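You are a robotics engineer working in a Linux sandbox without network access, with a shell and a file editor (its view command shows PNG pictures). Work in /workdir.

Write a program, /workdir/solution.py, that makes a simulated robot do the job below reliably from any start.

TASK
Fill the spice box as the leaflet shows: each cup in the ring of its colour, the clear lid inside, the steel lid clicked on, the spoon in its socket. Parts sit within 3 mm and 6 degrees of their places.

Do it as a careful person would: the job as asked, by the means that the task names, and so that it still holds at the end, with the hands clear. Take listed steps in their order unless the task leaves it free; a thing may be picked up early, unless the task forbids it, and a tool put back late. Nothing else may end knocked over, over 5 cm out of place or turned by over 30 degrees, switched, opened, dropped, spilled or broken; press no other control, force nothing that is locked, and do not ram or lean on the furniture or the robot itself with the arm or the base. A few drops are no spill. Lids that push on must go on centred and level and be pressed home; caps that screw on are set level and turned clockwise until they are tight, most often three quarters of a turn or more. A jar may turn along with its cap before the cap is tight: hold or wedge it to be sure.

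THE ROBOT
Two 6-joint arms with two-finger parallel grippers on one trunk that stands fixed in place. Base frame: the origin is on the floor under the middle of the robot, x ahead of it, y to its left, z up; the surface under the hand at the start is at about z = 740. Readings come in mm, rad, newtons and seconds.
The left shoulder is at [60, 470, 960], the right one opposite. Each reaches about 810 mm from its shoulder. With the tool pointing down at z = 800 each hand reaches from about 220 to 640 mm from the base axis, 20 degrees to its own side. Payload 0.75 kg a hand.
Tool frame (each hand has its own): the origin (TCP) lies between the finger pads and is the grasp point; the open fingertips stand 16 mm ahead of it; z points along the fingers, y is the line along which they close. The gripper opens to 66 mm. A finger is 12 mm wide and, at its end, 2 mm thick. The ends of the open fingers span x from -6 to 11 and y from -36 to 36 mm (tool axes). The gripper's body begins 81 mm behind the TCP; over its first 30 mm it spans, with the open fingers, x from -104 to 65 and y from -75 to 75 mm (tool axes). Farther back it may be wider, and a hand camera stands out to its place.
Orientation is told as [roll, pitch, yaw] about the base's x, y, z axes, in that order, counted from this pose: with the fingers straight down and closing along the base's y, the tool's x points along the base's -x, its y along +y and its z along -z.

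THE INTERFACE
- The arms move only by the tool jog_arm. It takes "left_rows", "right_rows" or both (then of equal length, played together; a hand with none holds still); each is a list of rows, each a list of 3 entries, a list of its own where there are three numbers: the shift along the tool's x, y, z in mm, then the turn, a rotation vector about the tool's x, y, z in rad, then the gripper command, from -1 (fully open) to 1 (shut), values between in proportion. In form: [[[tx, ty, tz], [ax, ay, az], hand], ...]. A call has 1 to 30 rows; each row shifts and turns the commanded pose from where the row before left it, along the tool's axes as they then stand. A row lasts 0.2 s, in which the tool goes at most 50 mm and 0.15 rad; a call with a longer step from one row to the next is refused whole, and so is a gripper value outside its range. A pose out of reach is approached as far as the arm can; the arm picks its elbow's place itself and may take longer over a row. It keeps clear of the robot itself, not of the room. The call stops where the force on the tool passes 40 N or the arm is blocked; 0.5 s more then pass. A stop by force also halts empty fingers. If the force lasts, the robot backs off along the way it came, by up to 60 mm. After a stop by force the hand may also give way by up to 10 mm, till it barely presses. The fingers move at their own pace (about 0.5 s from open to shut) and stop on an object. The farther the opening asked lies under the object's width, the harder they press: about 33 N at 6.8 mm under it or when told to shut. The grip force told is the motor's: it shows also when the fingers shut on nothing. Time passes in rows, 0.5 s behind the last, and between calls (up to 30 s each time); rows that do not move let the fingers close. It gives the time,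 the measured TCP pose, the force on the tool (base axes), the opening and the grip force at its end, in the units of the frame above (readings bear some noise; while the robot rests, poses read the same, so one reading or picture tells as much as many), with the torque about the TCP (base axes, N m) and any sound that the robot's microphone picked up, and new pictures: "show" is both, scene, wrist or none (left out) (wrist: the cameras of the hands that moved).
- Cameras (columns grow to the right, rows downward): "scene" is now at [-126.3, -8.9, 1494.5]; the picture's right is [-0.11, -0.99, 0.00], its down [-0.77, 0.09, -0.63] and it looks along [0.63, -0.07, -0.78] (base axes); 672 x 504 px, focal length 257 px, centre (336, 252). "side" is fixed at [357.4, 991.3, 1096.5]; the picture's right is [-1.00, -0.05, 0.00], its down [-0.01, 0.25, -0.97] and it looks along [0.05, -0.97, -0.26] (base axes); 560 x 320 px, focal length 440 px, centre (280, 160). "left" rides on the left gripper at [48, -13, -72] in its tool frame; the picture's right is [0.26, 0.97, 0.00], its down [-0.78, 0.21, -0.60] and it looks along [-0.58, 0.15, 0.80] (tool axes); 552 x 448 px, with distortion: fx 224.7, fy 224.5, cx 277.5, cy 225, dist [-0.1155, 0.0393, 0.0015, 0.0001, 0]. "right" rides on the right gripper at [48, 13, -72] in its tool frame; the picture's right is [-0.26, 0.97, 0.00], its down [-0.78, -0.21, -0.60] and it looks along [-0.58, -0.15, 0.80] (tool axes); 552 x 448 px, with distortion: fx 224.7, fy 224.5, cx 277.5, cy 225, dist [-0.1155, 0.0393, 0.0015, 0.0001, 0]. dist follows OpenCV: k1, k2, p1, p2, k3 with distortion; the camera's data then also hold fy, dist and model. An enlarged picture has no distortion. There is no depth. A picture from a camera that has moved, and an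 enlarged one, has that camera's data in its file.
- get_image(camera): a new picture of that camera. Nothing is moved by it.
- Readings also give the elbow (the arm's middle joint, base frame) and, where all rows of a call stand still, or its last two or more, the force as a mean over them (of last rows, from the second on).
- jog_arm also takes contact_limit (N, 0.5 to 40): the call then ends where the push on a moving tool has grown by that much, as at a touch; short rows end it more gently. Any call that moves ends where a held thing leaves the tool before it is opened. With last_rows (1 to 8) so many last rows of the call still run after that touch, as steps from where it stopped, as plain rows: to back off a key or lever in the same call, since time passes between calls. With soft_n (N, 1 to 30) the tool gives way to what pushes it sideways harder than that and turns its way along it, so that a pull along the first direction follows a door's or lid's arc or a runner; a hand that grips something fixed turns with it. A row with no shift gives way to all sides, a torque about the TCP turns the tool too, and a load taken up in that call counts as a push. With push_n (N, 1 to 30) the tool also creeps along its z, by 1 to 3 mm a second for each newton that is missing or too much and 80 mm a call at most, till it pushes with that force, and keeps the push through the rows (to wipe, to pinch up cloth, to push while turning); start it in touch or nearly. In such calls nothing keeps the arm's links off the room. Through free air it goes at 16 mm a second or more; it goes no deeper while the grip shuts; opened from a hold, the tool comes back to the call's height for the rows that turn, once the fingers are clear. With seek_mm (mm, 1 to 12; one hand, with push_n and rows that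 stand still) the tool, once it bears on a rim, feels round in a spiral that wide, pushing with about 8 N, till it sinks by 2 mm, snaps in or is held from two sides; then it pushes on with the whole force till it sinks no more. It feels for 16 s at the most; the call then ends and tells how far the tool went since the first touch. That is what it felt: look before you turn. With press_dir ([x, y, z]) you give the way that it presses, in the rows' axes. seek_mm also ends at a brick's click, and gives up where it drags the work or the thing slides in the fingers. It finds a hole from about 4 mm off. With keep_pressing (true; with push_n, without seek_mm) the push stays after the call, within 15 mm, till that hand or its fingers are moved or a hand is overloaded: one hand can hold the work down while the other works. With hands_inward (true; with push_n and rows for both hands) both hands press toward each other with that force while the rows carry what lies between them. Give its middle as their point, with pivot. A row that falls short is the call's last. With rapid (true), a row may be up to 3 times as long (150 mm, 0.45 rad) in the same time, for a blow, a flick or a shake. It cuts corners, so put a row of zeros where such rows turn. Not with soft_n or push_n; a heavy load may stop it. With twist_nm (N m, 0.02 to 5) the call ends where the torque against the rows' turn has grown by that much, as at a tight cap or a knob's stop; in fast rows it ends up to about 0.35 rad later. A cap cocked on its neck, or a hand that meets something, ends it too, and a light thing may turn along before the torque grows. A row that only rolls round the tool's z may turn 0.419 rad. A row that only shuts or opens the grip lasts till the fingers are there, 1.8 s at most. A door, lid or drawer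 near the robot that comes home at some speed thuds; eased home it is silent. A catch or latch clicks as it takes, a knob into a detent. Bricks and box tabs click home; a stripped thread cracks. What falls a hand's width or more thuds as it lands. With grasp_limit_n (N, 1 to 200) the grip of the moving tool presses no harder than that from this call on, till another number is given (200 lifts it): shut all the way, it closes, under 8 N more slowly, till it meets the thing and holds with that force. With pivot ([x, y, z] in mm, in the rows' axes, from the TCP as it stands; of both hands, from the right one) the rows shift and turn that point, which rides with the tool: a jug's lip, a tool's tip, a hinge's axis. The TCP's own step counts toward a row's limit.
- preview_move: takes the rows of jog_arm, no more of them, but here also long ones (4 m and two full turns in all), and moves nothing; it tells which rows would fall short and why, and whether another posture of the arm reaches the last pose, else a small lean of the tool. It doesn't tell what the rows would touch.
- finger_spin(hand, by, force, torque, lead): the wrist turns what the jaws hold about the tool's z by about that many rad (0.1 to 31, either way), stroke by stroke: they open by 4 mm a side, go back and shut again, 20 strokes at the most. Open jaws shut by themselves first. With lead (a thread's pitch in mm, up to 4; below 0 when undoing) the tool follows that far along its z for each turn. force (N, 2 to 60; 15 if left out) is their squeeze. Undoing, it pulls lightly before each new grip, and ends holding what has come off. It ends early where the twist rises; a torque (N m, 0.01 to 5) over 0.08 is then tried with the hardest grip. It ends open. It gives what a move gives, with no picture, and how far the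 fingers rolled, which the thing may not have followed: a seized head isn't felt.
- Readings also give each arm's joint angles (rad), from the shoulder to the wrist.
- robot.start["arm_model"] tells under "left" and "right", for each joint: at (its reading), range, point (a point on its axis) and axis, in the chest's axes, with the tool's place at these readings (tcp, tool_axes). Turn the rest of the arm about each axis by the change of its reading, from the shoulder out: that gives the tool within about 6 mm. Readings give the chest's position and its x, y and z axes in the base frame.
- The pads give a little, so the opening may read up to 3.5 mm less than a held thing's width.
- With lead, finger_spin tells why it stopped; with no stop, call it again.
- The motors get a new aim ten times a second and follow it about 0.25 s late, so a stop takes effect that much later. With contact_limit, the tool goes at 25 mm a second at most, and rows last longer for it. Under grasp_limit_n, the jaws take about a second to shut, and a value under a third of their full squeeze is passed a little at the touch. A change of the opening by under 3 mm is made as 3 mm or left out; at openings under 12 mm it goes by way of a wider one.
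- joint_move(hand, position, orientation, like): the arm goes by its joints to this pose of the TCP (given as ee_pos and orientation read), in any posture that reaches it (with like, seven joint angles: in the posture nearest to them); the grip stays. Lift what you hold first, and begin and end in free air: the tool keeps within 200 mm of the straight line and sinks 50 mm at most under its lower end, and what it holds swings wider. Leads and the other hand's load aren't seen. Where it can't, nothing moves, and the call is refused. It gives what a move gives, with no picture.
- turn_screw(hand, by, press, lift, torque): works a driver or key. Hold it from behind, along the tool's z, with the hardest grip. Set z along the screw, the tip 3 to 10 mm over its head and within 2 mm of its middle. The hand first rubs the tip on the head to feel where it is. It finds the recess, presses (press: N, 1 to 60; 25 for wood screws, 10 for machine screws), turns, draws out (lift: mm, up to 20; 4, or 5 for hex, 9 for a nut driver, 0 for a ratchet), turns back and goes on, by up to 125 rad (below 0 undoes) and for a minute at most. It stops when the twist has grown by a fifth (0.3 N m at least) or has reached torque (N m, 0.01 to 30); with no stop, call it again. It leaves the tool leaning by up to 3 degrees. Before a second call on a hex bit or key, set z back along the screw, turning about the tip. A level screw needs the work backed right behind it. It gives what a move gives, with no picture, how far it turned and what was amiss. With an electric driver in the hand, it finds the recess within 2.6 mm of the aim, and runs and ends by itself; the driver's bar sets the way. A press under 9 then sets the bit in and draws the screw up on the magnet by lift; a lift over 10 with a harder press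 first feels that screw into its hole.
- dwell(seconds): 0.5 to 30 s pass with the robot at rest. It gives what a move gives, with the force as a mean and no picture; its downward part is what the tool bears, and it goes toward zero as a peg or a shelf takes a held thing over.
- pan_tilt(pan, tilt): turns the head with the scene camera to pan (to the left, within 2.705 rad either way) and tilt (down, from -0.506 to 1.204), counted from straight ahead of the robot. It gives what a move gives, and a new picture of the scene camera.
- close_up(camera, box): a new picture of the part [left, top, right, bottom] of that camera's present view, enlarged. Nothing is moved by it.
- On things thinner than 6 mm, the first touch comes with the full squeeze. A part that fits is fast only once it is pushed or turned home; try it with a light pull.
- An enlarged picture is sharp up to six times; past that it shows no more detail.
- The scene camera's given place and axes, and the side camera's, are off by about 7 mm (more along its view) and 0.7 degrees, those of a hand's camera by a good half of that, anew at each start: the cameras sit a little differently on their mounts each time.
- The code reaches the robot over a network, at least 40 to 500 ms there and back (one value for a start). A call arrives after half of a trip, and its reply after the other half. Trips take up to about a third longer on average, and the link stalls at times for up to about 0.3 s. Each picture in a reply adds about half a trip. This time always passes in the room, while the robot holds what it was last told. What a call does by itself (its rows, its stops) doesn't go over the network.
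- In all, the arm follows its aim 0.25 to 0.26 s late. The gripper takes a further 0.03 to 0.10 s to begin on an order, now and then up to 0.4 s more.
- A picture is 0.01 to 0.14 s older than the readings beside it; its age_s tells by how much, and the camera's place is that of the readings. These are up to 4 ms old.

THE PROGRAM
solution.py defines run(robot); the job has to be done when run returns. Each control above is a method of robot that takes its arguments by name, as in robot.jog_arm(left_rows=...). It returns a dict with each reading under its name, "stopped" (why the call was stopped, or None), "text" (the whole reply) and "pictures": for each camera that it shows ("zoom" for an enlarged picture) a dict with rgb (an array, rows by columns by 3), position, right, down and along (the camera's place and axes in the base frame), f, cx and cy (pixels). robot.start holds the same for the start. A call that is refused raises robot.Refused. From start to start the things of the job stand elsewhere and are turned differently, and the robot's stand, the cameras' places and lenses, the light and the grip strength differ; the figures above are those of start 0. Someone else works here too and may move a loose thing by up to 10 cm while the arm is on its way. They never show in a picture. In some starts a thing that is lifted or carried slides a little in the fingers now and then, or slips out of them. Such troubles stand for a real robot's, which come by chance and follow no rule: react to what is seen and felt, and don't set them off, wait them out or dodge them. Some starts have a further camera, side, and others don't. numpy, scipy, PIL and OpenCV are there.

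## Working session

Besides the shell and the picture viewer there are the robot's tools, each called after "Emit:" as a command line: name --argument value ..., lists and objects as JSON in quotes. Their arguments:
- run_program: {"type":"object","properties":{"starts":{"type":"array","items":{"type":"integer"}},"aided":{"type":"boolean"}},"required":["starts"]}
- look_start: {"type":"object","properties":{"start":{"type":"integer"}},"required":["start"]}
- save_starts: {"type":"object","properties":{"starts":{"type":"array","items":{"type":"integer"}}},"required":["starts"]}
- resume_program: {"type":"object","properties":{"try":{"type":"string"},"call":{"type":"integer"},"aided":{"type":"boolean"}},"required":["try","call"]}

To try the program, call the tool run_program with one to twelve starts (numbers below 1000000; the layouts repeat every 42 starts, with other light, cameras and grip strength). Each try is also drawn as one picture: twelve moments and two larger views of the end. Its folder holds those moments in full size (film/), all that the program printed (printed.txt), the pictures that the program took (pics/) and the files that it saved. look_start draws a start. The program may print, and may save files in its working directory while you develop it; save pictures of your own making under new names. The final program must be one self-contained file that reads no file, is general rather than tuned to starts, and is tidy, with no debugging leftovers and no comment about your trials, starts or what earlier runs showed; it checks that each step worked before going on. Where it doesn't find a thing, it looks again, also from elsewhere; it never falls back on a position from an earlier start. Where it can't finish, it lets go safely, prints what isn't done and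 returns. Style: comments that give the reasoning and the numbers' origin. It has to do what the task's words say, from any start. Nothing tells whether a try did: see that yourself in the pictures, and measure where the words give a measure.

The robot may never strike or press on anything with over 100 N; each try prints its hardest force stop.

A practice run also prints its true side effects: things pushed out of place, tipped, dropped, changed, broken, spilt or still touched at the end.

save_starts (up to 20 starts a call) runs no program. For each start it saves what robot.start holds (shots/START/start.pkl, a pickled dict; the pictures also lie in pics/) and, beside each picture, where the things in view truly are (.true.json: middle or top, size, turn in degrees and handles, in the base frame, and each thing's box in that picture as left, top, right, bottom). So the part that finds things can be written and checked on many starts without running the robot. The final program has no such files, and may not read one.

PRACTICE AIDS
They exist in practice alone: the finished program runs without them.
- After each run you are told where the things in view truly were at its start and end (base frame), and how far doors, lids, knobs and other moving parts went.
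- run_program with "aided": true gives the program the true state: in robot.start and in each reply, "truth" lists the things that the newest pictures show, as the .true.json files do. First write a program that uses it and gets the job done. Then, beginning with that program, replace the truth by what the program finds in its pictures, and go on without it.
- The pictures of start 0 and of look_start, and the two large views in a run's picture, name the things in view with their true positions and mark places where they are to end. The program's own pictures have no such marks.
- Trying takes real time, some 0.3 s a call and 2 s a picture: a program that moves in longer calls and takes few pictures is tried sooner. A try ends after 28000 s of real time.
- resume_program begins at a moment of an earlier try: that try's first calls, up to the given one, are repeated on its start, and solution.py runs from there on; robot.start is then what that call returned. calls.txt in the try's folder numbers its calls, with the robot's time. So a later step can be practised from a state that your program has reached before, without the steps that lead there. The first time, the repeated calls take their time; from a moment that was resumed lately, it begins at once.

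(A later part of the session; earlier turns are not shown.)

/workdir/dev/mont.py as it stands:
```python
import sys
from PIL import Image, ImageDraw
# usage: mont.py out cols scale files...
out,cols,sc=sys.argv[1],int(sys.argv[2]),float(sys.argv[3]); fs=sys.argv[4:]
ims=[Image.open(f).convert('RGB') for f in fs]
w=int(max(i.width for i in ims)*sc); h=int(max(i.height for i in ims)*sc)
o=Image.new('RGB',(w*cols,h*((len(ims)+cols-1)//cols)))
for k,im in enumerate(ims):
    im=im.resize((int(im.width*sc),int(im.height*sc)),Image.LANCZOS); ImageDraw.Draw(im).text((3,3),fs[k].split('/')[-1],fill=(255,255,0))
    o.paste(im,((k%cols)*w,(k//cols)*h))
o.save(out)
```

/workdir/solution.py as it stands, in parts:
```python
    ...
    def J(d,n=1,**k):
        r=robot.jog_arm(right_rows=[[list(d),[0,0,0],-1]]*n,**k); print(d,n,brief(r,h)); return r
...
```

View /workdir/pics/m.png

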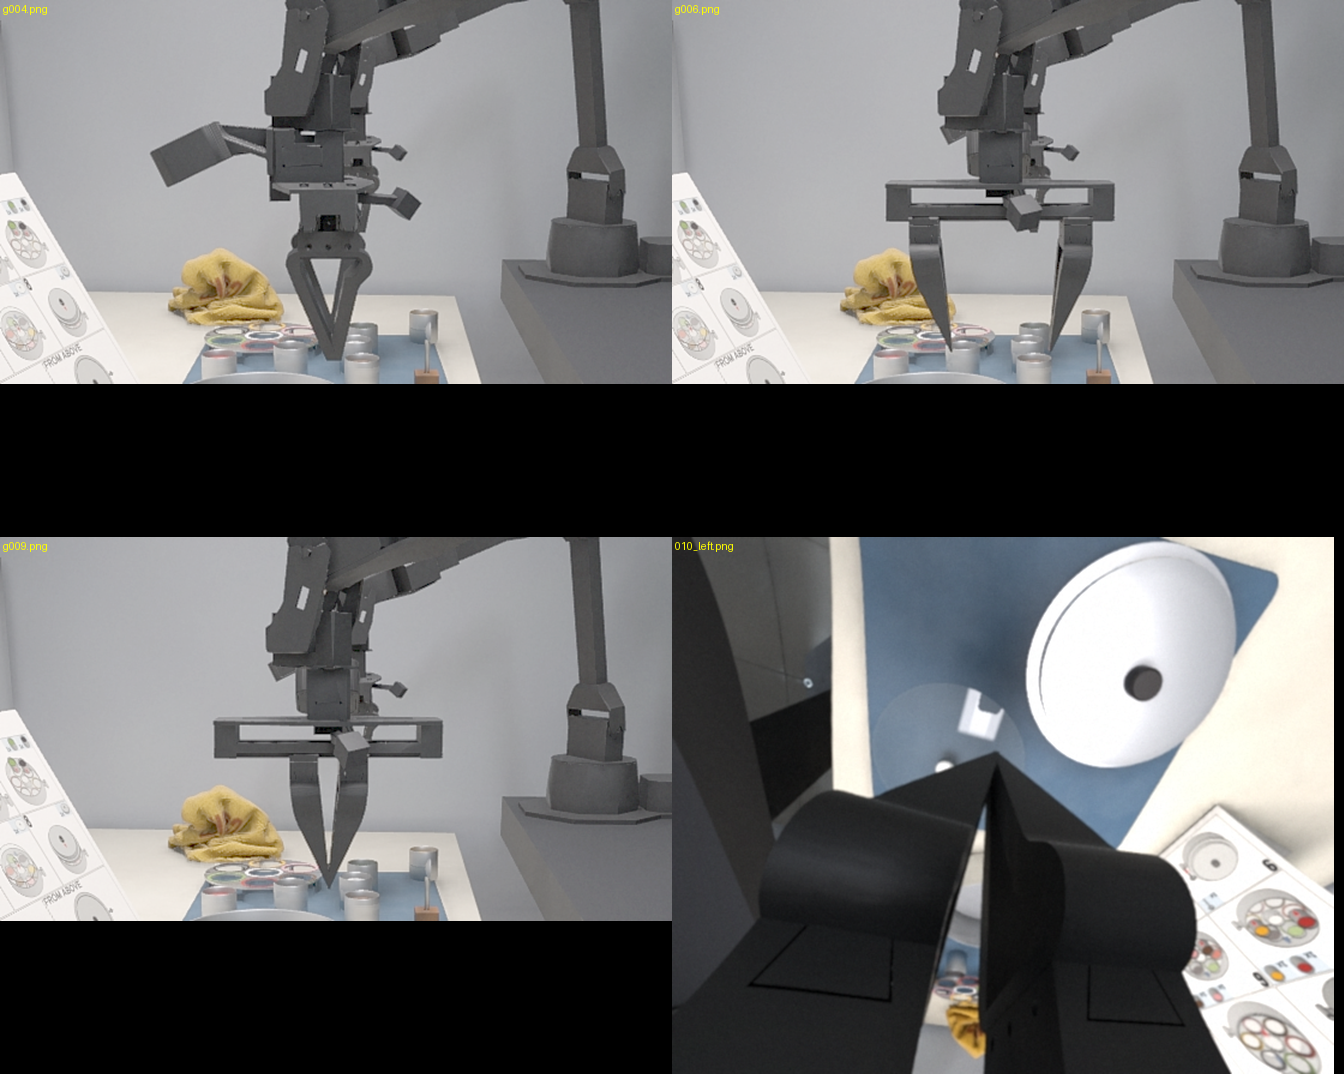

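```bash
cd /workdir; cat > dev/kin0.py <<'E'
import numpy as np, pickle, time
from scipy.spatial.transform import Rotation as Rot
DOWN=np.diag([-1.,1,-1])
def ori2R(o): return Rot.from_euler('xyz',o).as_matrix()@DOWN
def R2ori(R): return Rot.from_matrix(R@DOWN.T).as_euler('xyz')
def rx(a): c,s=np.cos(a),np.sin(a); return np.array([[1,0,0],[0,c,-s],[0,s,c]])
def ry(a): c,s=np.cos(a),np.sin(a); return np.array([[c,0,s],[0,1,0],[-s,0,c]])
def rz(a): c,s=np.cos(a),np.sin(a); return np.array([[c,-s,0],[s,c,0],[0,0,1]])
def rotvec(R): return Rot.from_matrix(R).as_rotvec()
def rotmat(v): return Rot.from_rotvec(v).as_matrix()
UPPER,FORE,HAND,CRANK=305.94,300.0,199.7,np.arctan2(60,300)
FLANGE=np.array([[0,0,1.],[0,1,0],[-1,0,0]])
SH={'left':np.array([60,470,960.]),'right':np.array([60,-470,960.])}
QLO=np.array([-3.05,-1.81,0.2,-3.05,-1.83,-3.054]);QHI=np.array([3.05,1.2217,3.1,3.05,2.19,3.054])
def fk(h,q):
    a=q[1]+CRANK; b=q[1]+q[2]-np.pi/2
    w=SH[h]+rz(q[0])@[UPPER*np.sin(a)+FORE*np.cos(b),0,UPPER*np.cos(a)-FORE*np.sin(b)]
    R=rz(q[0])@ry(b)@rx(q[3])@ry(q[4])@rx(q[5])@FLANGE
    return w+HAND*R[:,2],R
def ik(h,p,R):
    w=p-HAND*R[:,2]-SH[h]; r=np.hypot(w[0],w[1]); d=np.hypot(r,w[2])
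    if d>=UPPER+FORE-0.01: return None
    q1=np.arctan2(w[1],w[0])
    a=np.arctan2(r,w[2])-np.arccos((UPPER**2+d*d-FORE**2)/(2*UPPER*d))
    b=np.arctan2(UPPER*np.cos(a)-w[2],r-UPPER*np.sin(a))
    M=(rz(q1)@ry(b)).T@R@FLANGE.T
    return np.array([q1,a-CRANK,b+np.pi/2-a+CRANK,np.arctan2(M[1,0],-M[2,0]),np.arccos(np.clip(M[0,0],-1,1)),np.arctan2(M[0,1],M[0,2])])
def tool(yaw,lean=0.): return rz(yaw)@ry(-lean)@DOWN   # lean>0: tip toward +x (away from the camera side)
class Arm:
    def __init__(s,robot,h):
        s.robot,s.h=robot,h; s.read(robot.start); s.cp,s.cR=s.p.copy(),s.R.copy(); s.g=-1; s.log=[]
    def read(s,r):
        s.r=r; s.p=np.array(r[s.h+'_ee_pos']); s.R=ori2R(r[s.h+'_orientation']); s.F=np.array(r[s.h+'_ft_force']); s.w=r[s.h+'_width']
    def jm(s,p,R):
        s.read(s.robot.joint_move(hand=s.h,position=list(map(float,p)),orientation=list(map(float,R2ori(R))))); s.cp,s.cR=np.array(p,float),R
    def send(s,poses,**k):
        for i in range(0,len(poses),30):
            rows=[]
            for p,R in poses[i:i+30]:
                rows.append([list(map(float,s.cR.T@(p-s.cp))),list(map(float,rotvec(s.cR.T@R))),float(s.g)]); s.cp,s.cR=p,R
            s.read(s.robot.jog_arm(**{s.h+'_rows':rows},**k))
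            s.log.append((s.cp,s.cR,s.p,s.R,s.F,s.r[s.h+'_wrist_torque'],s.r[s.h+'_joint angles']))
            if s.r['stopped']: print('STOP',s.r['stopped']); break
        return s.r
    def line(s,p,R=None,step=30,ang=0.12,**k):
        p=np.array(p,float); R=s.cR if R is None else R
        v=rotvec(s.cR.T@R); n=int(max(1,np.ceil(np.linalg.norm(p-s.cp)/step),np.ceil(np.linalg.norm(v)/ang)))
        return s.send([(s.cp+(p-s.cp)*i/n,s.cR@rotmat(v*i/n)) for i in range(1,n+1)],**k)
    def grip(s,w,**k):
        s.g=1-2*w/66; return s.send([(s.cp,s.cR)],**k)
    def __str__(s): return f"t={s.r['t']} p={s.p} o={np.round(R2ori(s.R),3)} cmd={np.round(s.cp,1)} F={s.F} w={s.w} g={s.r[s.h+'_gripper_force']}"
E
cat dev/kin0.py > solution.py; cat >> solution.py <<'E'
def run(robot):
    T={t['name']:np.array(t['centre']) for t in robot.start['truth']}
    L,A=Arm(robot,'left'),Arm(robot,'right'); D=[]
    def shot(a,tag,box=None):
        r=robot.get_image(camera=a.h) if box is None else robot.close_up(camera=a.h,box=box)
        a.read(r); D.append(dict(tag=tag,h=a.h,pic=list(r['pictures'].values())[0],p=a.p,R=a.R,w=a.w,cp=a.cp,cR=a.cR,q=r[a.h+'_joint angles']))
    L.jm([300,400,1000],tool(0))
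    H=T['cup holder']
    A.jm([H[0]+20,H[1],900],tool(0.3))
    for yaw,lean,z,dx in [(0.3,0,900,0),(0.3,0,850,10),(0.3,0.35,860,-40),(0.3,-0.3,860,30),(1.6,0,870,0),(1.6,0.3,870,-30),(1.6,-0.3,870,20),(2.9,0,870,0),(2.9,-0.45,870,30),(1.6,0,900,0),(0.3,0,900,0),(-1.2,0,870,0),(-1.2,-0.3,870,20),(-2.4,0,870,0),(-2.4,-0.45,870,30),(-1.2,0,900,0),(0.3,0,900,0)]:
        A.line(np.r_[H[:2],z]+rz(yaw)@[dx,0,0],tool(yaw,lean)); shot(A,'holder')
    for d in ([0,20,0],[0,0,0],[0,-20,0],[0,0,0],[20,0,0],[0,0,0],[-20,0,0],[0,0,0],[0,0,20],[0,0,0],[0,0,-20],[0,0,0]):
        A.line(np.r_[H[:2],880]+rz(0.3)@d,tool(0.3))
        if not any(d): shot(A,'holder_back')
    A.line([H[0],H[1],830],tool(0.3,0.3)); shot(A,'holder_zoom',[138,112,414,336])
    A.line([H[0],H[1],900],tool(0.3))
    S=T['spice spoon']
    A.line([S[0],S[1],900],tool(0.3)); A.line([S[0]-10,S[1],860],tool(0,0.3)); shot(A,'spoon',[138,60,414,284])
    A.line([S[0],S[1],860],tool(1.57,0.2)); shot(A,'spoon',[138,60,414,284])
    A.line([400,-100,900],tool(0.8)); shot(A,'box')
    A.line([450,-80,850],tool(0.8,0.1)); shot(A,'box'); shot(A,'box',[138,60,414,284])
    A.line([400,-100,900],tool(0.8));A.line([350,-400,1000],tool(0))
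    for n,dx in (('spice box lid',0),('clear inner lid',0)):
        P=T[n]
        for yaw,lean,z,dx in [(0,0,900,0),(0,0.3,850,-40),(-1.5,0,850,0)]:
            L.line(np.r_[P[:2],z]+rz(yaw)@[dx,0,0],tool(yaw,lean)); shot(L,n)
        L.line(np.r_[P[:2],900],tool(0))
    L.line([450,60,900],tool(-0.8)); shot(L,'box')
    # hook the box from inside and pull
    L.line([450,60,860],tool(0)); L.grip(0); L.line([450,40,785],step=10); print(L)
    for i in range(6):
        L.line(L.cp+[-20,0,0],step=5); print(L)
    L.line(L.cp+[10,0,0]); L.line(L.cp+[0,0,120]); L.grip(66)
    pickle.dump((D,A.log,L.log),open('data.pkl','wb'))
E
```

```text
(no output)
```

Emit:
run_program --starts '[0]' --aided true

```text
start 0: the program crashed; ended at 4 s after 4 calls; force stops 0; side effects: none; picture: runs/004_start0/film.png
truly, at the start (base frame, mm): spice box middle [490.0, 18.0, 768.0], turned -90.0 degrees; cup holder middle [533.0, -332.0, 759.0], turned -87.0 degrees; salt cup middle [401.0, -227.0, 770.0], turned -87.0 degrees; turmeric cup middle [309.0, -391.0, 770.0], turned -176.0 degrees; mustard seed cup middle [480.0, -190.0, 770.0], turned 95.0 degrees; fennel cup middle [394.0, -304.0, 770.0], turned -87.0 degrees; chilli powder cup middle [562.0, -145.0, 770.0], turned -87.0 degrees; cumin cup middle [390.0, -135.0, 770.0], turned -38.0 degrees; rock salt cup middle [300.0, -35.0, 761.0], turned -112.0 degrees; clear inner lid middle [373.0, 235.0, 759.0], turned -83.0 degrees; spice spoon middle [312.0, -151.0, 791.0], turned -87.0 degrees; spice box lid middle [505.0, 378.0, 774.0], turned -83.0 degrees; spice board middle [453.0, -270.0, 755.0], turned -87.0 degrees; lid board middle [442.0, 310.0, 744.0], turned -83.0 degrees
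truly, at the end (base frame, mm): spice box middle [490.0, 18.0, 768.0], turned -90.0 degrees; cup holder middle [533.0, -332.0, 759.0], turned -87.0 degrees; salt cup middle [401.0, -227.0, 770.0], turned -87.0 degrees; turmeric cup middle [309.0, -391.0, 770.0], turned -176.0 degrees; mustard seed cup middle [480.0, -190.0, 770.0], turned 95.0 degrees; fennel cup middle [394.0, -304.0, 770.0], turned -87.0 degrees; chilli powder cup middle [562.0, -145.0, 770.0], turned -87.0 degrees; cumin cup middle [390.0, -135.0, 770.0], turned -38.0 degrees; rock salt cup middle [300.0, -35.0, 761.0], turned -112.0 degrees; clear inner lid middle [373.0, 235.0, 759.0], turned -83.0 degrees; spice spoon middle [312.0, -151.0, 791.0], turned -87.0 degrees; spice box lid middle [505.0, 378.0, 774.0], turned -83.0 degrees; spice board middle [453.0, -270.0, 755.0], turned -87.0 degrees; yellow t-shirt middle [633.0, -591.0, 772.0], its own corners (two of the hem, then the upper outer ends) [[554.0, -595.0, 741.0], [626.0, -587.0, 741.0], [682.0, -689.0, 741.0], [578.0, -514.0, 741.0]], the middle of its top edge [717.0, -614.0, 745.0], 21% lying open; lid board middle [442.0, 310.0, 744.0], turned -83.0 degrees
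Traceback (most recent call last):
  File "solution.py", line 62, in run
    A.line(np.r_[H[:2],z]+rz(yaw)@[dx,0,0],tool(yaw,lean)); shot(A,'holder')
                                                            ~~~~^^^^^^^^^^^^
  File "solution.py", line 57, in shot
    a.read(r); D.append(dict(tag=tag,h=a.h,pic=list(r['pictures'].values())[0],p=a.p,R=a.R,w=a.w,cp=a.cp,cR=a.cR,q=r[a.h+'_joint angles']))
    ~~~~~~^^^
  File "solution.py", line 33, in read
    s.r=r; s.p=np.array(r[s.h+'_ee_pos']); s.R=ori2R(r[s.h+'_orientation']); s.F=np.array(r[s.h+'_ft_force']); s.w=r[s.h+'_width']
                        ~^^^^^^^^^^^^^^^
KeyError: 'right_ee_pos'
```

```bash
cd /workdir; d=$(ls -d runs/* | tail -1); ls $d; python3 dev/mont.py pics/m.png 4 0.75 $(ls $d/pics/*.png | tail -n +5 | sed -n '1p;2p;3p;9p;24,35p')
```

```text
calls.txt
film
film.png
pics
printed.txt
solution.py
```

View /workdir/pics/m.png

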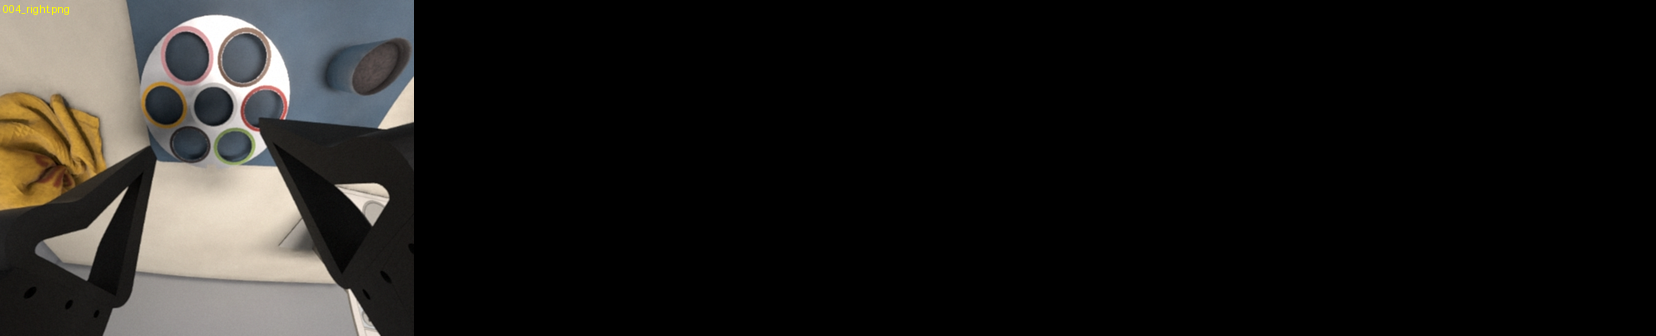

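```bash
cd /workdir; sed -i 's/a.read(r); D.append/D.append/; s/q=r\[a.h+._joint angles.\]))/q=a.r[a.h+"_joint angles"]))/' solution.py; grep -n "D.append" solution.py
```

```text
57:        D.append(dict(tag=tag,h=a.h,pic=list(r['pictures'].values())[0],p=a.p,R=a.R,w=a.w,cp=a.cp,cR=a.cR,q=a.r[a.h+"_joint angles"]))
```

Emit:
run_program --starts '[0]' --aided true

```text
start 0: the program ran to its end; ended at 112 s after 97 calls; force stops 0; side effects: none; picture: runs/005_start0/film.png
truly, at the start (base frame, mm): spice box middle [490.0, 18.0, 768.0], turned -90.0 degrees; cup holder middle [533.0, -332.0, 759.0], turned -87.0 degrees; salt cup middle [401.0, -227.0, 770.0], turned -87.0 degrees; turmeric cup middle [309.0, -391.0, 770.0], turned -176.0 degrees; mustard seed cup middle [480.0, -190.0, 770.0], turned 95.0 degrees; fennel cup middle [394.0, -304.0, 770.0], turned -87.0 degrees; chilli powder cup middle [562.0, -145.0, 770.0], turned -87.0 degrees; cumin cup middle [390.0, -135.0, 770.0], turned -38.0 degrees; rock salt cup middle [300.0, -35.0, 761.0], turned -112.0 degrees; clear inner lid middle [373.0, 235.0, 759.0], turned -83.0 degrees; spice spoon middle [312.0, -151.0, 791.0], turned -87.0 degrees; spice box lid middle [505.0, 378.0, 774.0], turned -83.0 degrees; spice board middle [453.0, -270.0, 755.0], turned -87.0 degrees; lid board middle [442.0, 310.0, 744.0], turned -83.0 degrees
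truly, at the end (base frame, mm): spice box middle [408.0, 39.0, 768.0], turned -83.0 degrees; cup holder middle [533.0, -332.0, 759.0], turned -87.0 degrees; salt cup middle [401.0, -227.0, 770.0], turned -87.0 degrees; turmeric cup middle [309.0, -391.0, 770.0], turned -176.0 degrees; mustard seed cup middle [480.0, -190.0, 770.0], turned 95.0 degrees; fennel cup middle [394.0, -304.0, 770.0], turned -87.0 degrees; chilli powder cup middle [562.0, -145.0, 770.0], turned -87.0 degrees; cumin cup middle [390.0, -135.0, 770.0], turned -38.0 degrees; rock salt cup middle [300.0, -35.0, 761.0], turned -112.0 degrees; clear inner lid middle [373.0, 235.0, 759.0], turned -83.0 degrees; spice spoon middle [312.0, -151.0, 791.0], turned -87.0 degrees; spice box lid middle [505.0, 378.0, 774.0], turned -83.0 degrees; spice board middle [453.0, -270.0, 755.0], turned -87.0 degrees; lid board middle [442.0, 310.0, 744.0], turned -83.0 degrees; yellow t-shirt middle [633.0, -591.0, 772.0], its own corners (two of the hem, then the upper outer ends) [[554.0, -595.0, 741.0], [626.0, -587.0, 741.0], [682.0, -689.0, 741.0], [578.0, -514.0, 741.0]], the middle of its top edge [717.0, -614.0, 745.0], 21% lying open; spice box leaflet middle [773.0, 67.0, 873.0], turned -99.0 degrees
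t=100.3 p=[446.1  46.9 772.9] o=[0.021 0.019 0.   ] cmd=[450.  40. 785.] F=[-7.4  8.8  2.1] w=0.0 g=25.5
t=101.7 p=[430.8  49.4 763.2] o=[0.024 0.019 0.005] cmd=[430.  40. 785.] F=[ 11.4 -10.   -2.1] w=0.0 g=25.4
t=103.2 p=[416.   50.4 768.2] o=[0.021 0.012 0.01 ] cmd=[410.  40. 785.] F=[10.5 -9.2 -1.1] w=0.0 g=26.0
t=104.6 p=[400.5  51.1 772.6] o=[0.014 0.003 0.016] cmd=[390.  40. 785.] F=[10.9 -7.5  0.5] w=0.0 g=25.5
t=106.0 p=[382.7  50.7 773.9] o=[0.014 0.    0.016] cmd=[370.  40. 785.] F=[10.5 -7.   2.3] w=0.0 g=25.7
t=107.5 p=[362.   51.3 772.8] o=[0.016 0.002 0.019] cmd=[350.  40. 785.] F=[ 9.6 -6.8  0.7] w=0.0 g=25.8
t=108.9 p=[343.2  51.6 773.3] o=[0.016 0.002 0.021] cmd=[330.  40. 785.] F=[ 9.6 -6.7  0.8] w=0.0 g=25.8
```

```bash
cd /workdir; d=$(ls -d runs/* | tail -1); ls $d; python3 dev/mont.py pics/m.png 4 0.75 $(ls $d/pics/*.png | tail -n +5 | sed -n '2p;3p;9p;13p;24,35p')
```

```text
calls.txt
data.pkl
film
film.png
pics
printed.txt
solution.py
```

View /workdir/pics/m.png

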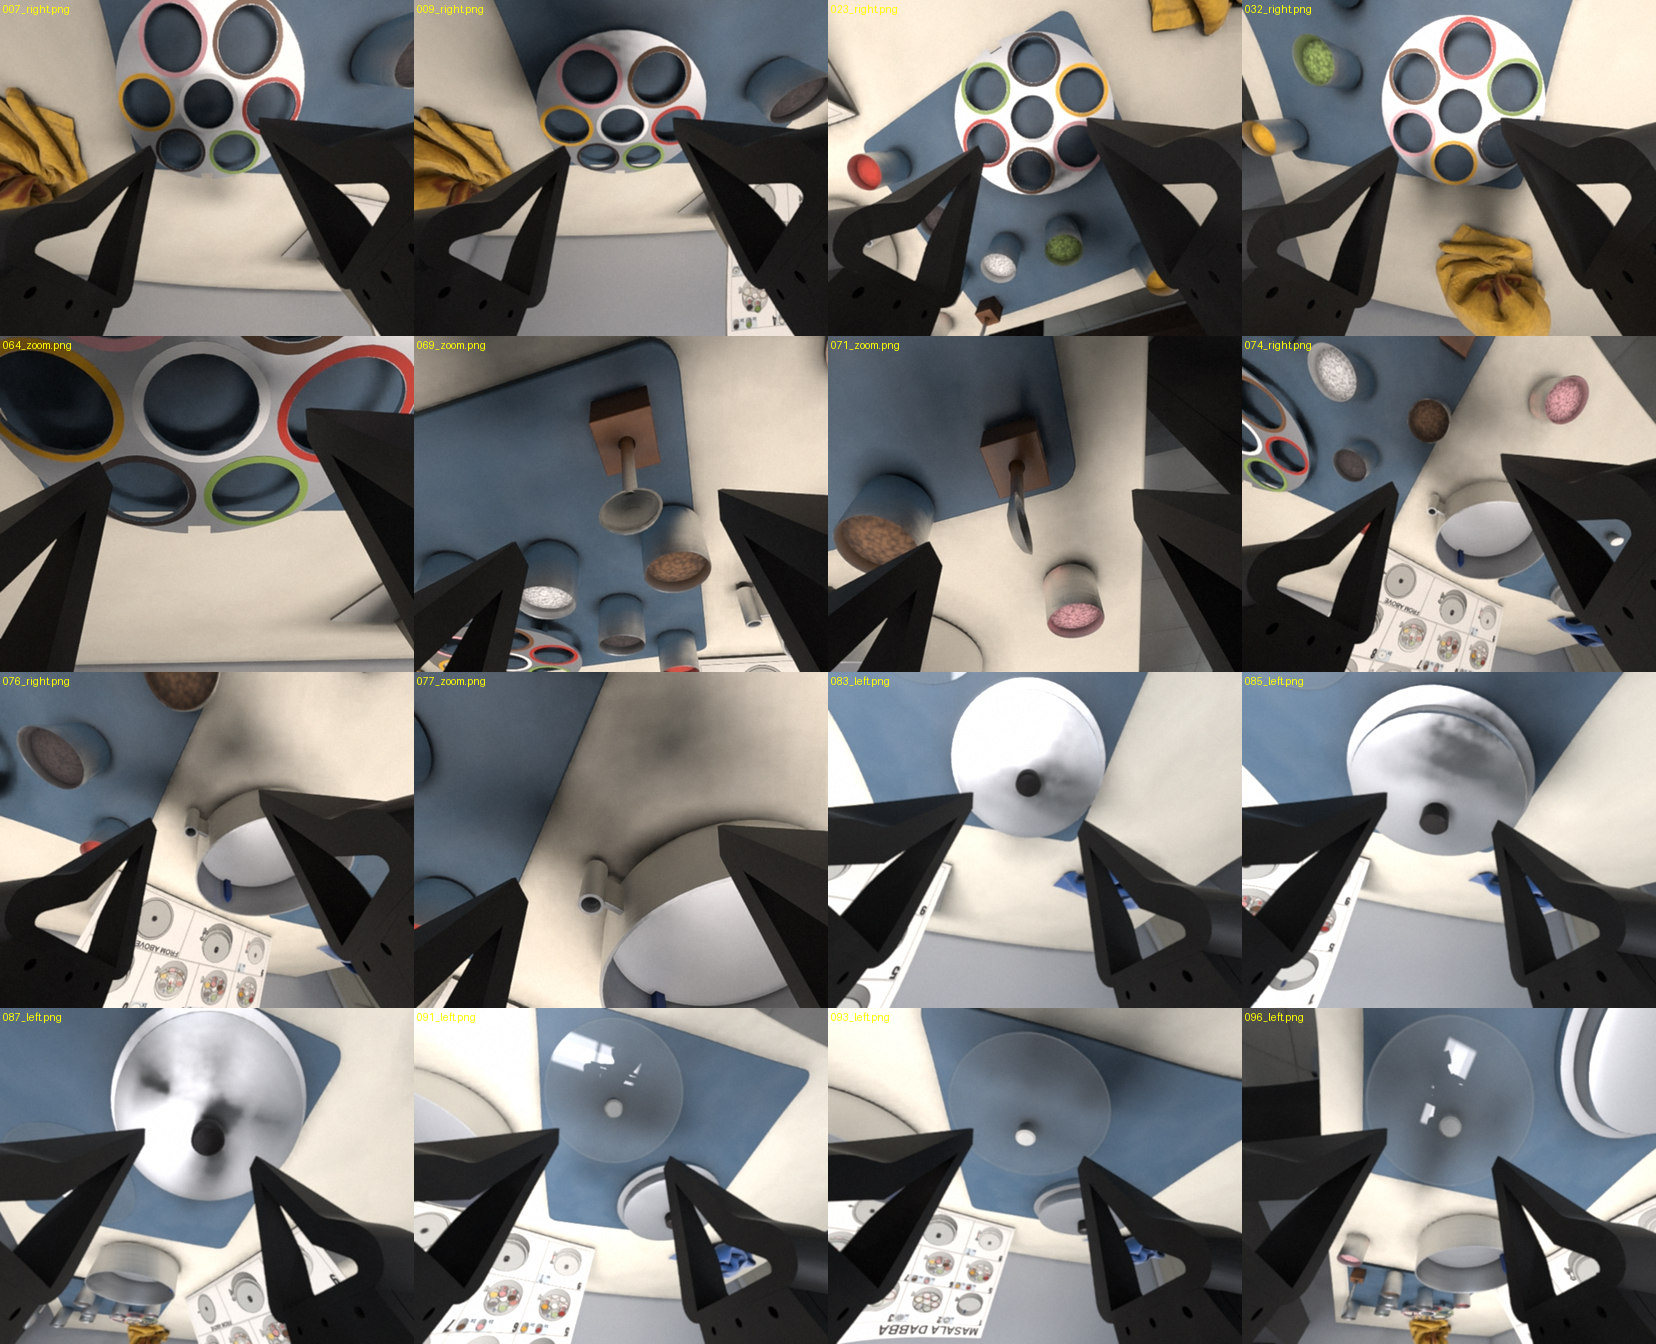

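```bash
cd /workdir; cat > dev/vis0.py <<'E'
import cv2, numpy as np
from kin0 import *
class View:
    def __init__(s,pic):
        s.rgb=pic['rgb']; s.p=np.array(pic['position'],float)
        u,_,vt=np.linalg.svd(np.array([pic['right'],pic['down'],pic['along']],float).T); s.R=u@vt
        s.f=np.array([pic['f'],pic.get('fy',pic['f'])]); s.c=np.array([pic['cx'],pic['cy']])-0.5; s.dist=pic.get('dist')
        s.img=cv2.GaussianBlur(np.sqrt(s.rgb.astype(np.float32)/255+0.01),(0,0),0.7)
    def pix(s,X):
        z=np.maximum(X[...,2],1); x=X[...,0]/z; y=X[...,1]/z
        if s.dist is not None:
            k1,k2,p1,p2,k3=s.dist; r=x*x+y*y; g=1+r*(k1+r*(k2+r*k3))
            x,y=x*g+2*p1*x*y+p2*(r+2*x*x),y*g+p1*(r+2*y*y)+2*p2*x*y
        return np.stack([x,y],-1)*s.f+s.c
    def proj(s,P): return s.pix((P-s.p)@s.R)
    def sample(s,uv,img=None):
        img=s.img if img is None else img; sh=uv.shape[:-1]; m=uv.reshape(sh[0],-1,2).astype(np.float32)
        return cv2.remap(img,m,None,cv2.INTER_LINEAR,borderMode=cv2.BORDER_REPLICATE).reshape(sh+img.shape[2:])
def circle(c,r,n):
    a=np.arange(n)*2*np.pi/n; d=np.c_[np.cos(a),np.sin(a),0*a]
    return np.c_[np.array(c)+r*d,np.c_[-d[:,1],d[:,0],0*a]]
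def find_edges(v,uv,nrm,hw):
    t=np.arange(-hw-1,hw+1.01,0.5); tg=np.c_[-nrm[:,1],nrm[:,0]]
    pr=sum(v.sample(uv[:,None]+k*tg[:,None]+t[None,:,None]*nrm[:,None]) for k in(-1,0,1))/3
    g=np.linalg.norm(pr[:,2:]-pr[:,:-2],axis=2); t=t[1:-1]
    pk=(g[:,1:-1]>=g[:,2:])&(g[:,1:-1]>g[:,:-2])
    sc=np.where(pk,np.sqrt(g[:,1:-1])*np.exp(-0.5*(t[1:-1]/hw)**2*2),0); j=sc.argmax(1)+1; i=np.arange(len(uv))
    a,b,c=g[i,j-1],g[i,j],g[i,j+1]; off=t[j]+0.5*np.clip(0.5*(a-c)/np.minimum(a-2*b+c,-1e-9),-1,1)
    H,W=v.rgb.shape[:2]; ok=(sc.max(1)>0)&(b>0.012)&(uv[:,0]>2)&(uv[:,0]<W-3)&(uv[:,1]>2)&(uv[:,1]<H-3)
    return off,np.where(ok,np.minimum(b/0.04,1),0)
def fit(v,model,x,sig,hws=(8,5,3,2,2),mask=None):
    """model(x)-> Nx6 in camera frame"""
    x0=x.copy(); x=x.copy()
    for hw in hws:
        M=model(x); uv=v.pix(M[:,:3]); tg=v.pix(M[:,:3]+0.1*M[:,3:])-uv; tg/=np.linalg.norm(tg,axis=1)[:,None]+1e-12; nrm=np.c_[tg[:,1],-tg[:,0]]
        off,w=find_edges(v,uv,nrm,hw); q=uv+off[:,None]*nrm
        if mask is not None: w=w*(v.sample(uv[:,None],mask)[:,0]<0.5)
        for it in range(4):
            res=lambda x:((v.pix(model(x)[:,:3])-q)*nrm).sum(1)
            r=res(x); J=np.stack([(res(x+np.eye(len(x))[k]*sig[k]*1e-3)-r)/1e-3 for k in range(len(x))],1)
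            ww=w/(1+(r/(hw*0.25))**2)**2
            x=x-sig*np.linalg.solve(J.T@(J*ww[:,None])+np.eye(len(x)),J.T@(ww*r)+(x-x0)/sig)
    return x,(w*(abs(r)<0.7)).sum()/max(1,(w>0).sum()),r,w
def draw(v,M,name=None,sc=1,im=None,col=(0,255,0)):
    if im is None: im=cv2.resize(v.rgb[...,::-1],None,fx=sc,fy=sc,interpolation=cv2.INTER_CUBIC)
    for u in v.pix(M[:,:3]):
        if abs(u).max()<5000: cv2.circle(im,tuple(int(round(k)) for k in (u+0.5)*sc-0.5),0 if sc<2 else 1,col,-1)
    if name: cv2.imwrite(name,im)
    return im
def xf(M,R,p): return np.c_[M[:,:3]@R.T+p,M[:,3:]@R.T]
E
cat > dev/a1.py <<'E'
import sys; sys.path.insert(0,'/workdir/dev')
from vis0 import *
np.set_printoptions(precision=2,suppress=True,linewidth=170)
D,la,ll=pickle.load(open('runs/005_start0/data.pkl','rb'))
def holder(pitch=54,ri=22.5,ro=26.5,dz=0):
    cs=[(0,0,0)]+[(pitch*np.cos(a),pitch*np.sin(a),0) for a in np.arange(6)*np.pi/3]
    return np.vstack([circle(c,r,40) for c in cs for r in (ri,ro)]+[circle((0,0,dz),83,120)])
H=np.array([533,-332,769.]); Y=np.radians(-87)
out=[]
for k,d in enumerate(D):
    if not d['tag'].startswith('holder'): continue
    v=View(d['pic'])
    def pose(x):
        Rc=rotmat(x[3:6])@v.R; return Rc,v.p+x[:3]
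    def model(x):
        Rc,pc=pose(x); return xf(xf(holder(*x[6:]),rz(Y),H-pc),Rc.T,0)
    # coarse search
    gx=cv2.Sobel(v.img,cv2.CV_32F,1,0)/8; gy=cv2.Sobel(v.img,cv2.CV_32F,0,1)/8; G=cv2.GaussianBlur(np.minimum(np.sqrt((gx**2+gy**2).sum(2)),0.05),(0,0),1.5)
    x0=np.r_[np.zeros(6),54,22.5,26.5,0]; best=None
    for yw in np.radians([-8,-4,0,4,8]):
      for dz in (-8,0,8):
        M=xf(holder(),rz(Y-yw),H-v.p-[0,0,dz])[::3,:3]
        g=np.array([(a,b,0) for a in range(-24,25,2) for b in range(-24,25,2)])
        s=v.sample(v.pix((M[None]-g[:,None])@v.R),G).mean(1); j=s.argmax()
        if best is None or s[j]>best[0]: best=(s[j],g[j]+[0,0,dz],yw)
    x=x0.copy(); x[:3]=H+rz(best[2])@(v.p+best[1]-H)-v.p; x[5]=best[2]
    sig=np.r_[20,20,20,.1,.1,.1,1e-3,1e-3,1e-3,1e-3]
    x,q,r,w=fit(v,model,x,sig,(6,5,4,3,3))
    sig[6:]=[1,1,1,1e-3]; x,q,r,w=fit(v,model,x,sig,(3,2,2))
    Rc,pc=pose(x); dR=rotmat(x[3:6]); tcp=pc+dR@(d['p']-v.p)
    print(k,d['tag'][7:],np.round(R2ori(d['R']),1),'dcam',x[:3],'dtcp',tcp-d['p'],'rot',np.degrees(x[3:6]),'tool',np.degrees(d['R'].T@x[3:6]),x[6:9],f'{q:.2f}')
    out.append((k,d['p'],d['R'],tcp,dR@d['R']))
    if k in (1,8,23): draw(v,model(x),f'pics/f{k}.png',1.5)
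pickle.dump(out,open('dev/a1.pkl','wb'))
E
python3 dev/a1.py; python3 dev/mont.py pics/m.png 2 1 pics/f1.png pics/f23.png
```

```text
0  [-0.   0.   0.3] dcam [11.05  4.41  4.29] dtcp [7.56 3.67 2.15] rot [-2.47  2.57  3.14] tool [ 1.71  3.18 -3.08] [54.53 22.67 26.65] 0.48
1  [-0.   0.   0.3] dcam [-1.77 -5.3   0.16] dtcp [-0.98 -1.88  0.87] rot [ 0.39 -0.79  3.39] tool [-0.1  -0.87 -3.39] [54.69 22.56 26.21] 0.47
2  [ 0.  -0.3  0.3] dcam [0.91 1.89 1.62] dtcp [0.18 3.26 0.93] rot [-1.71  0.34  2.5 ] tool [ 0.7   0.83 -2.85] [56.09 21.76 26.05] 0.86
3  [0.  0.3 0.3] dcam [-2.16 -4.54  2.45] dtcp [-0.32 -2.68  2.93] rot [ 0.74 -1.16  1.68] tool [ 0.19 -1.33 -1.71] [54.65 22.91 27.02] 0.54
4  [0.  0.  1.6] dcam [1.56 4.09 3.04] dtcp [-0.34  1.88  1.45] rot [-1.9   0.25  1.92] tool [-0.27  1.96 -1.85] [55.8  21.73 26.05] 0.64
5  [ 0.  -0.3  1.6] dcam [-5.01  4.26  2.37] dtcp [-3.88  2.12  0.14] rot [-1.88  0.36 -1.3 ] tool [-0.    1.82  1.43] [53.51 21.92 26.03] 0.58
6  [0.  0.3 1.6] dcam [-13.95   1.61   5.81] dtcp [-7.21  0.52  6.49] rot [-0.7  -4.48 -0.23] tool [4.18 0.84 1.57] [53.54 22.25 26.7 ] 0.54
7  [ 0.  -0.   2.9] dcam [0.05 3.22 2.14] dtcp [-0.92 -1.01  1.54] rot [-1.72  0.05  2.48] tool [-1.77  0.43 -2.41] [55.31 22.15 26.21] 0.59
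8  [0.  0.4 2.9] dcam [ 2.24 -4.11  1.48] dtcp [ 0.51 -4.54  1.65] rot [0.19 0.57 3.36] tool [ 1.43 -0.54 -3.05] [54.37 22.55 26.56] 0.45
9  [0.  0.  1.6] dcam [-4.59 14.95  5.53] dtcp [-4.54  8.98  1.98] rot [-4.76 -1.26  2.05] tool [ 1.09  4.86 -1.92] [54.44 22.67 26.92] 0.55
10  [-0.   0.   0.3] dcam [13.66  5.79  4.74] dtcp [9.42 4.36 2.17] rot [-2.74  3.13  2.78] tool [ 1.74  3.81 -2.73] [54.43 22.68 26.79] 0.49
11  [-0.  -0.  -1.2] dcam [ 4.15 -3.59  1.89] dtcp [ 3.64 -3.87  2.05] rot [-0.25  0.74  0.5 ] tool [ 0.78  0.04 -0.51] [54.34 22.6  27.15] 0.48
12  [-0.   0.3 -1.2] dcam [-3.73 -6.6  -0.63] dtcp [-0.88 -5.81 -1.01] rot [ 0.65 -1.02  2.74] tool [-0.34  0.16 -2.97] [54.63 22.86 26.39] 0.52
13  [-0.  -0.  -2.4] dcam [ 1.16 -9.46  1.03] dtcp [ 1.19 -8.66  0.75] rot [1.36 0.33 1.1 ] tool [ 1.19  0.66 -1.15] [54.61 22.3  26.62] 0.49
14  [-0.   0.4 -2.4] dcam [-2.74 -2.2  -2.38] dtcp [-2.39 -3.62 -2.46] rot [-0.09 -0.23  3.64] tool [ 1.26  0.05 -3.42] [54.42 22.73 26.32] 0.48
15  [-0.   0.  -1.2] dcam [ 1.71  1.56 -0.17] dtcp [ 3.01 -0.4   1.26] rot [-1.66  0.31  1.93] tool [ 0.89 -1.49 -1.88] [56.02 21.57 25.95] 0.92
16  [0.  0.  0.3] dcam [-3.09  0.33 -0.27] dtcp [-1.94  1.37  0.51] rot [-1.66 -1.01  3.81] tool [ 1.98 -0.49 -3.76] [53.91 22.74 26.28] 0.44
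17 back [0.  0.  0.3] dcam [1.04 0.   1.22] dtcp [0.95 1.78 1.23] rot [-1.81 -0.12  4.8 ] tool [ 1.85  0.41 -4.78] [53.91 22.64 26.42] 0.46
18 back [0.  0.  0.3] dcam [-2.37 -0.71 -0.04] dtcp [-1.33  0.94  0.73] rot [-1.47 -0.97  4.12] tool [ 1.76 -0.48 -4.09] [54.09 22.72 26.28] 0.44
19 back [0.  0.  0.3] dcam [-0.21 -6.35 -0.76] dtcp [ 0.13 -2.86 -0.36] rot [ 0.55 -0.43  3.3 ] tool [-0.27 -0.57 -3.32] [54.45 22.74 25.95] 0.49
20 back [0.  0.  0.3] dcam [-4.05 -1.21 -1.16] dtcp [-2.21  0.16  0.09] rot [-1.23 -1.55  3.51] tool [ 1.74 -1.11 -3.46] [54.31 22.86 26.53] 0.41
21 back [0.  0.  0.3] dcam [-2.65  1.52  0.12] dtcp [-1.48  2.35  0.94] rot [-1.98 -1.06  3.89] tool [ 2.26 -0.42 -3.86] [54.19 22.61 26.72] 0.41
22 back [0.  0.1 0.3] dcam [ 2.24 -1.89  1.3 ] dtcp [1.78 0.38 1.1 ] rot [-1.17  0.16  4.72] tool [ 1.31  0.51 -4.66] [53.74 22.48 26.52] 0.44
23 zoom [-0.  -0.3  0.3] dcam [-10.36   2.19   6.54] dtcp [-9.88  1.84  7.03] rot [-0.29 -0.46 -0.05] tool [ 0.41 -0.35 -0.06] [54.13 22.47 26.71] 0.44
```

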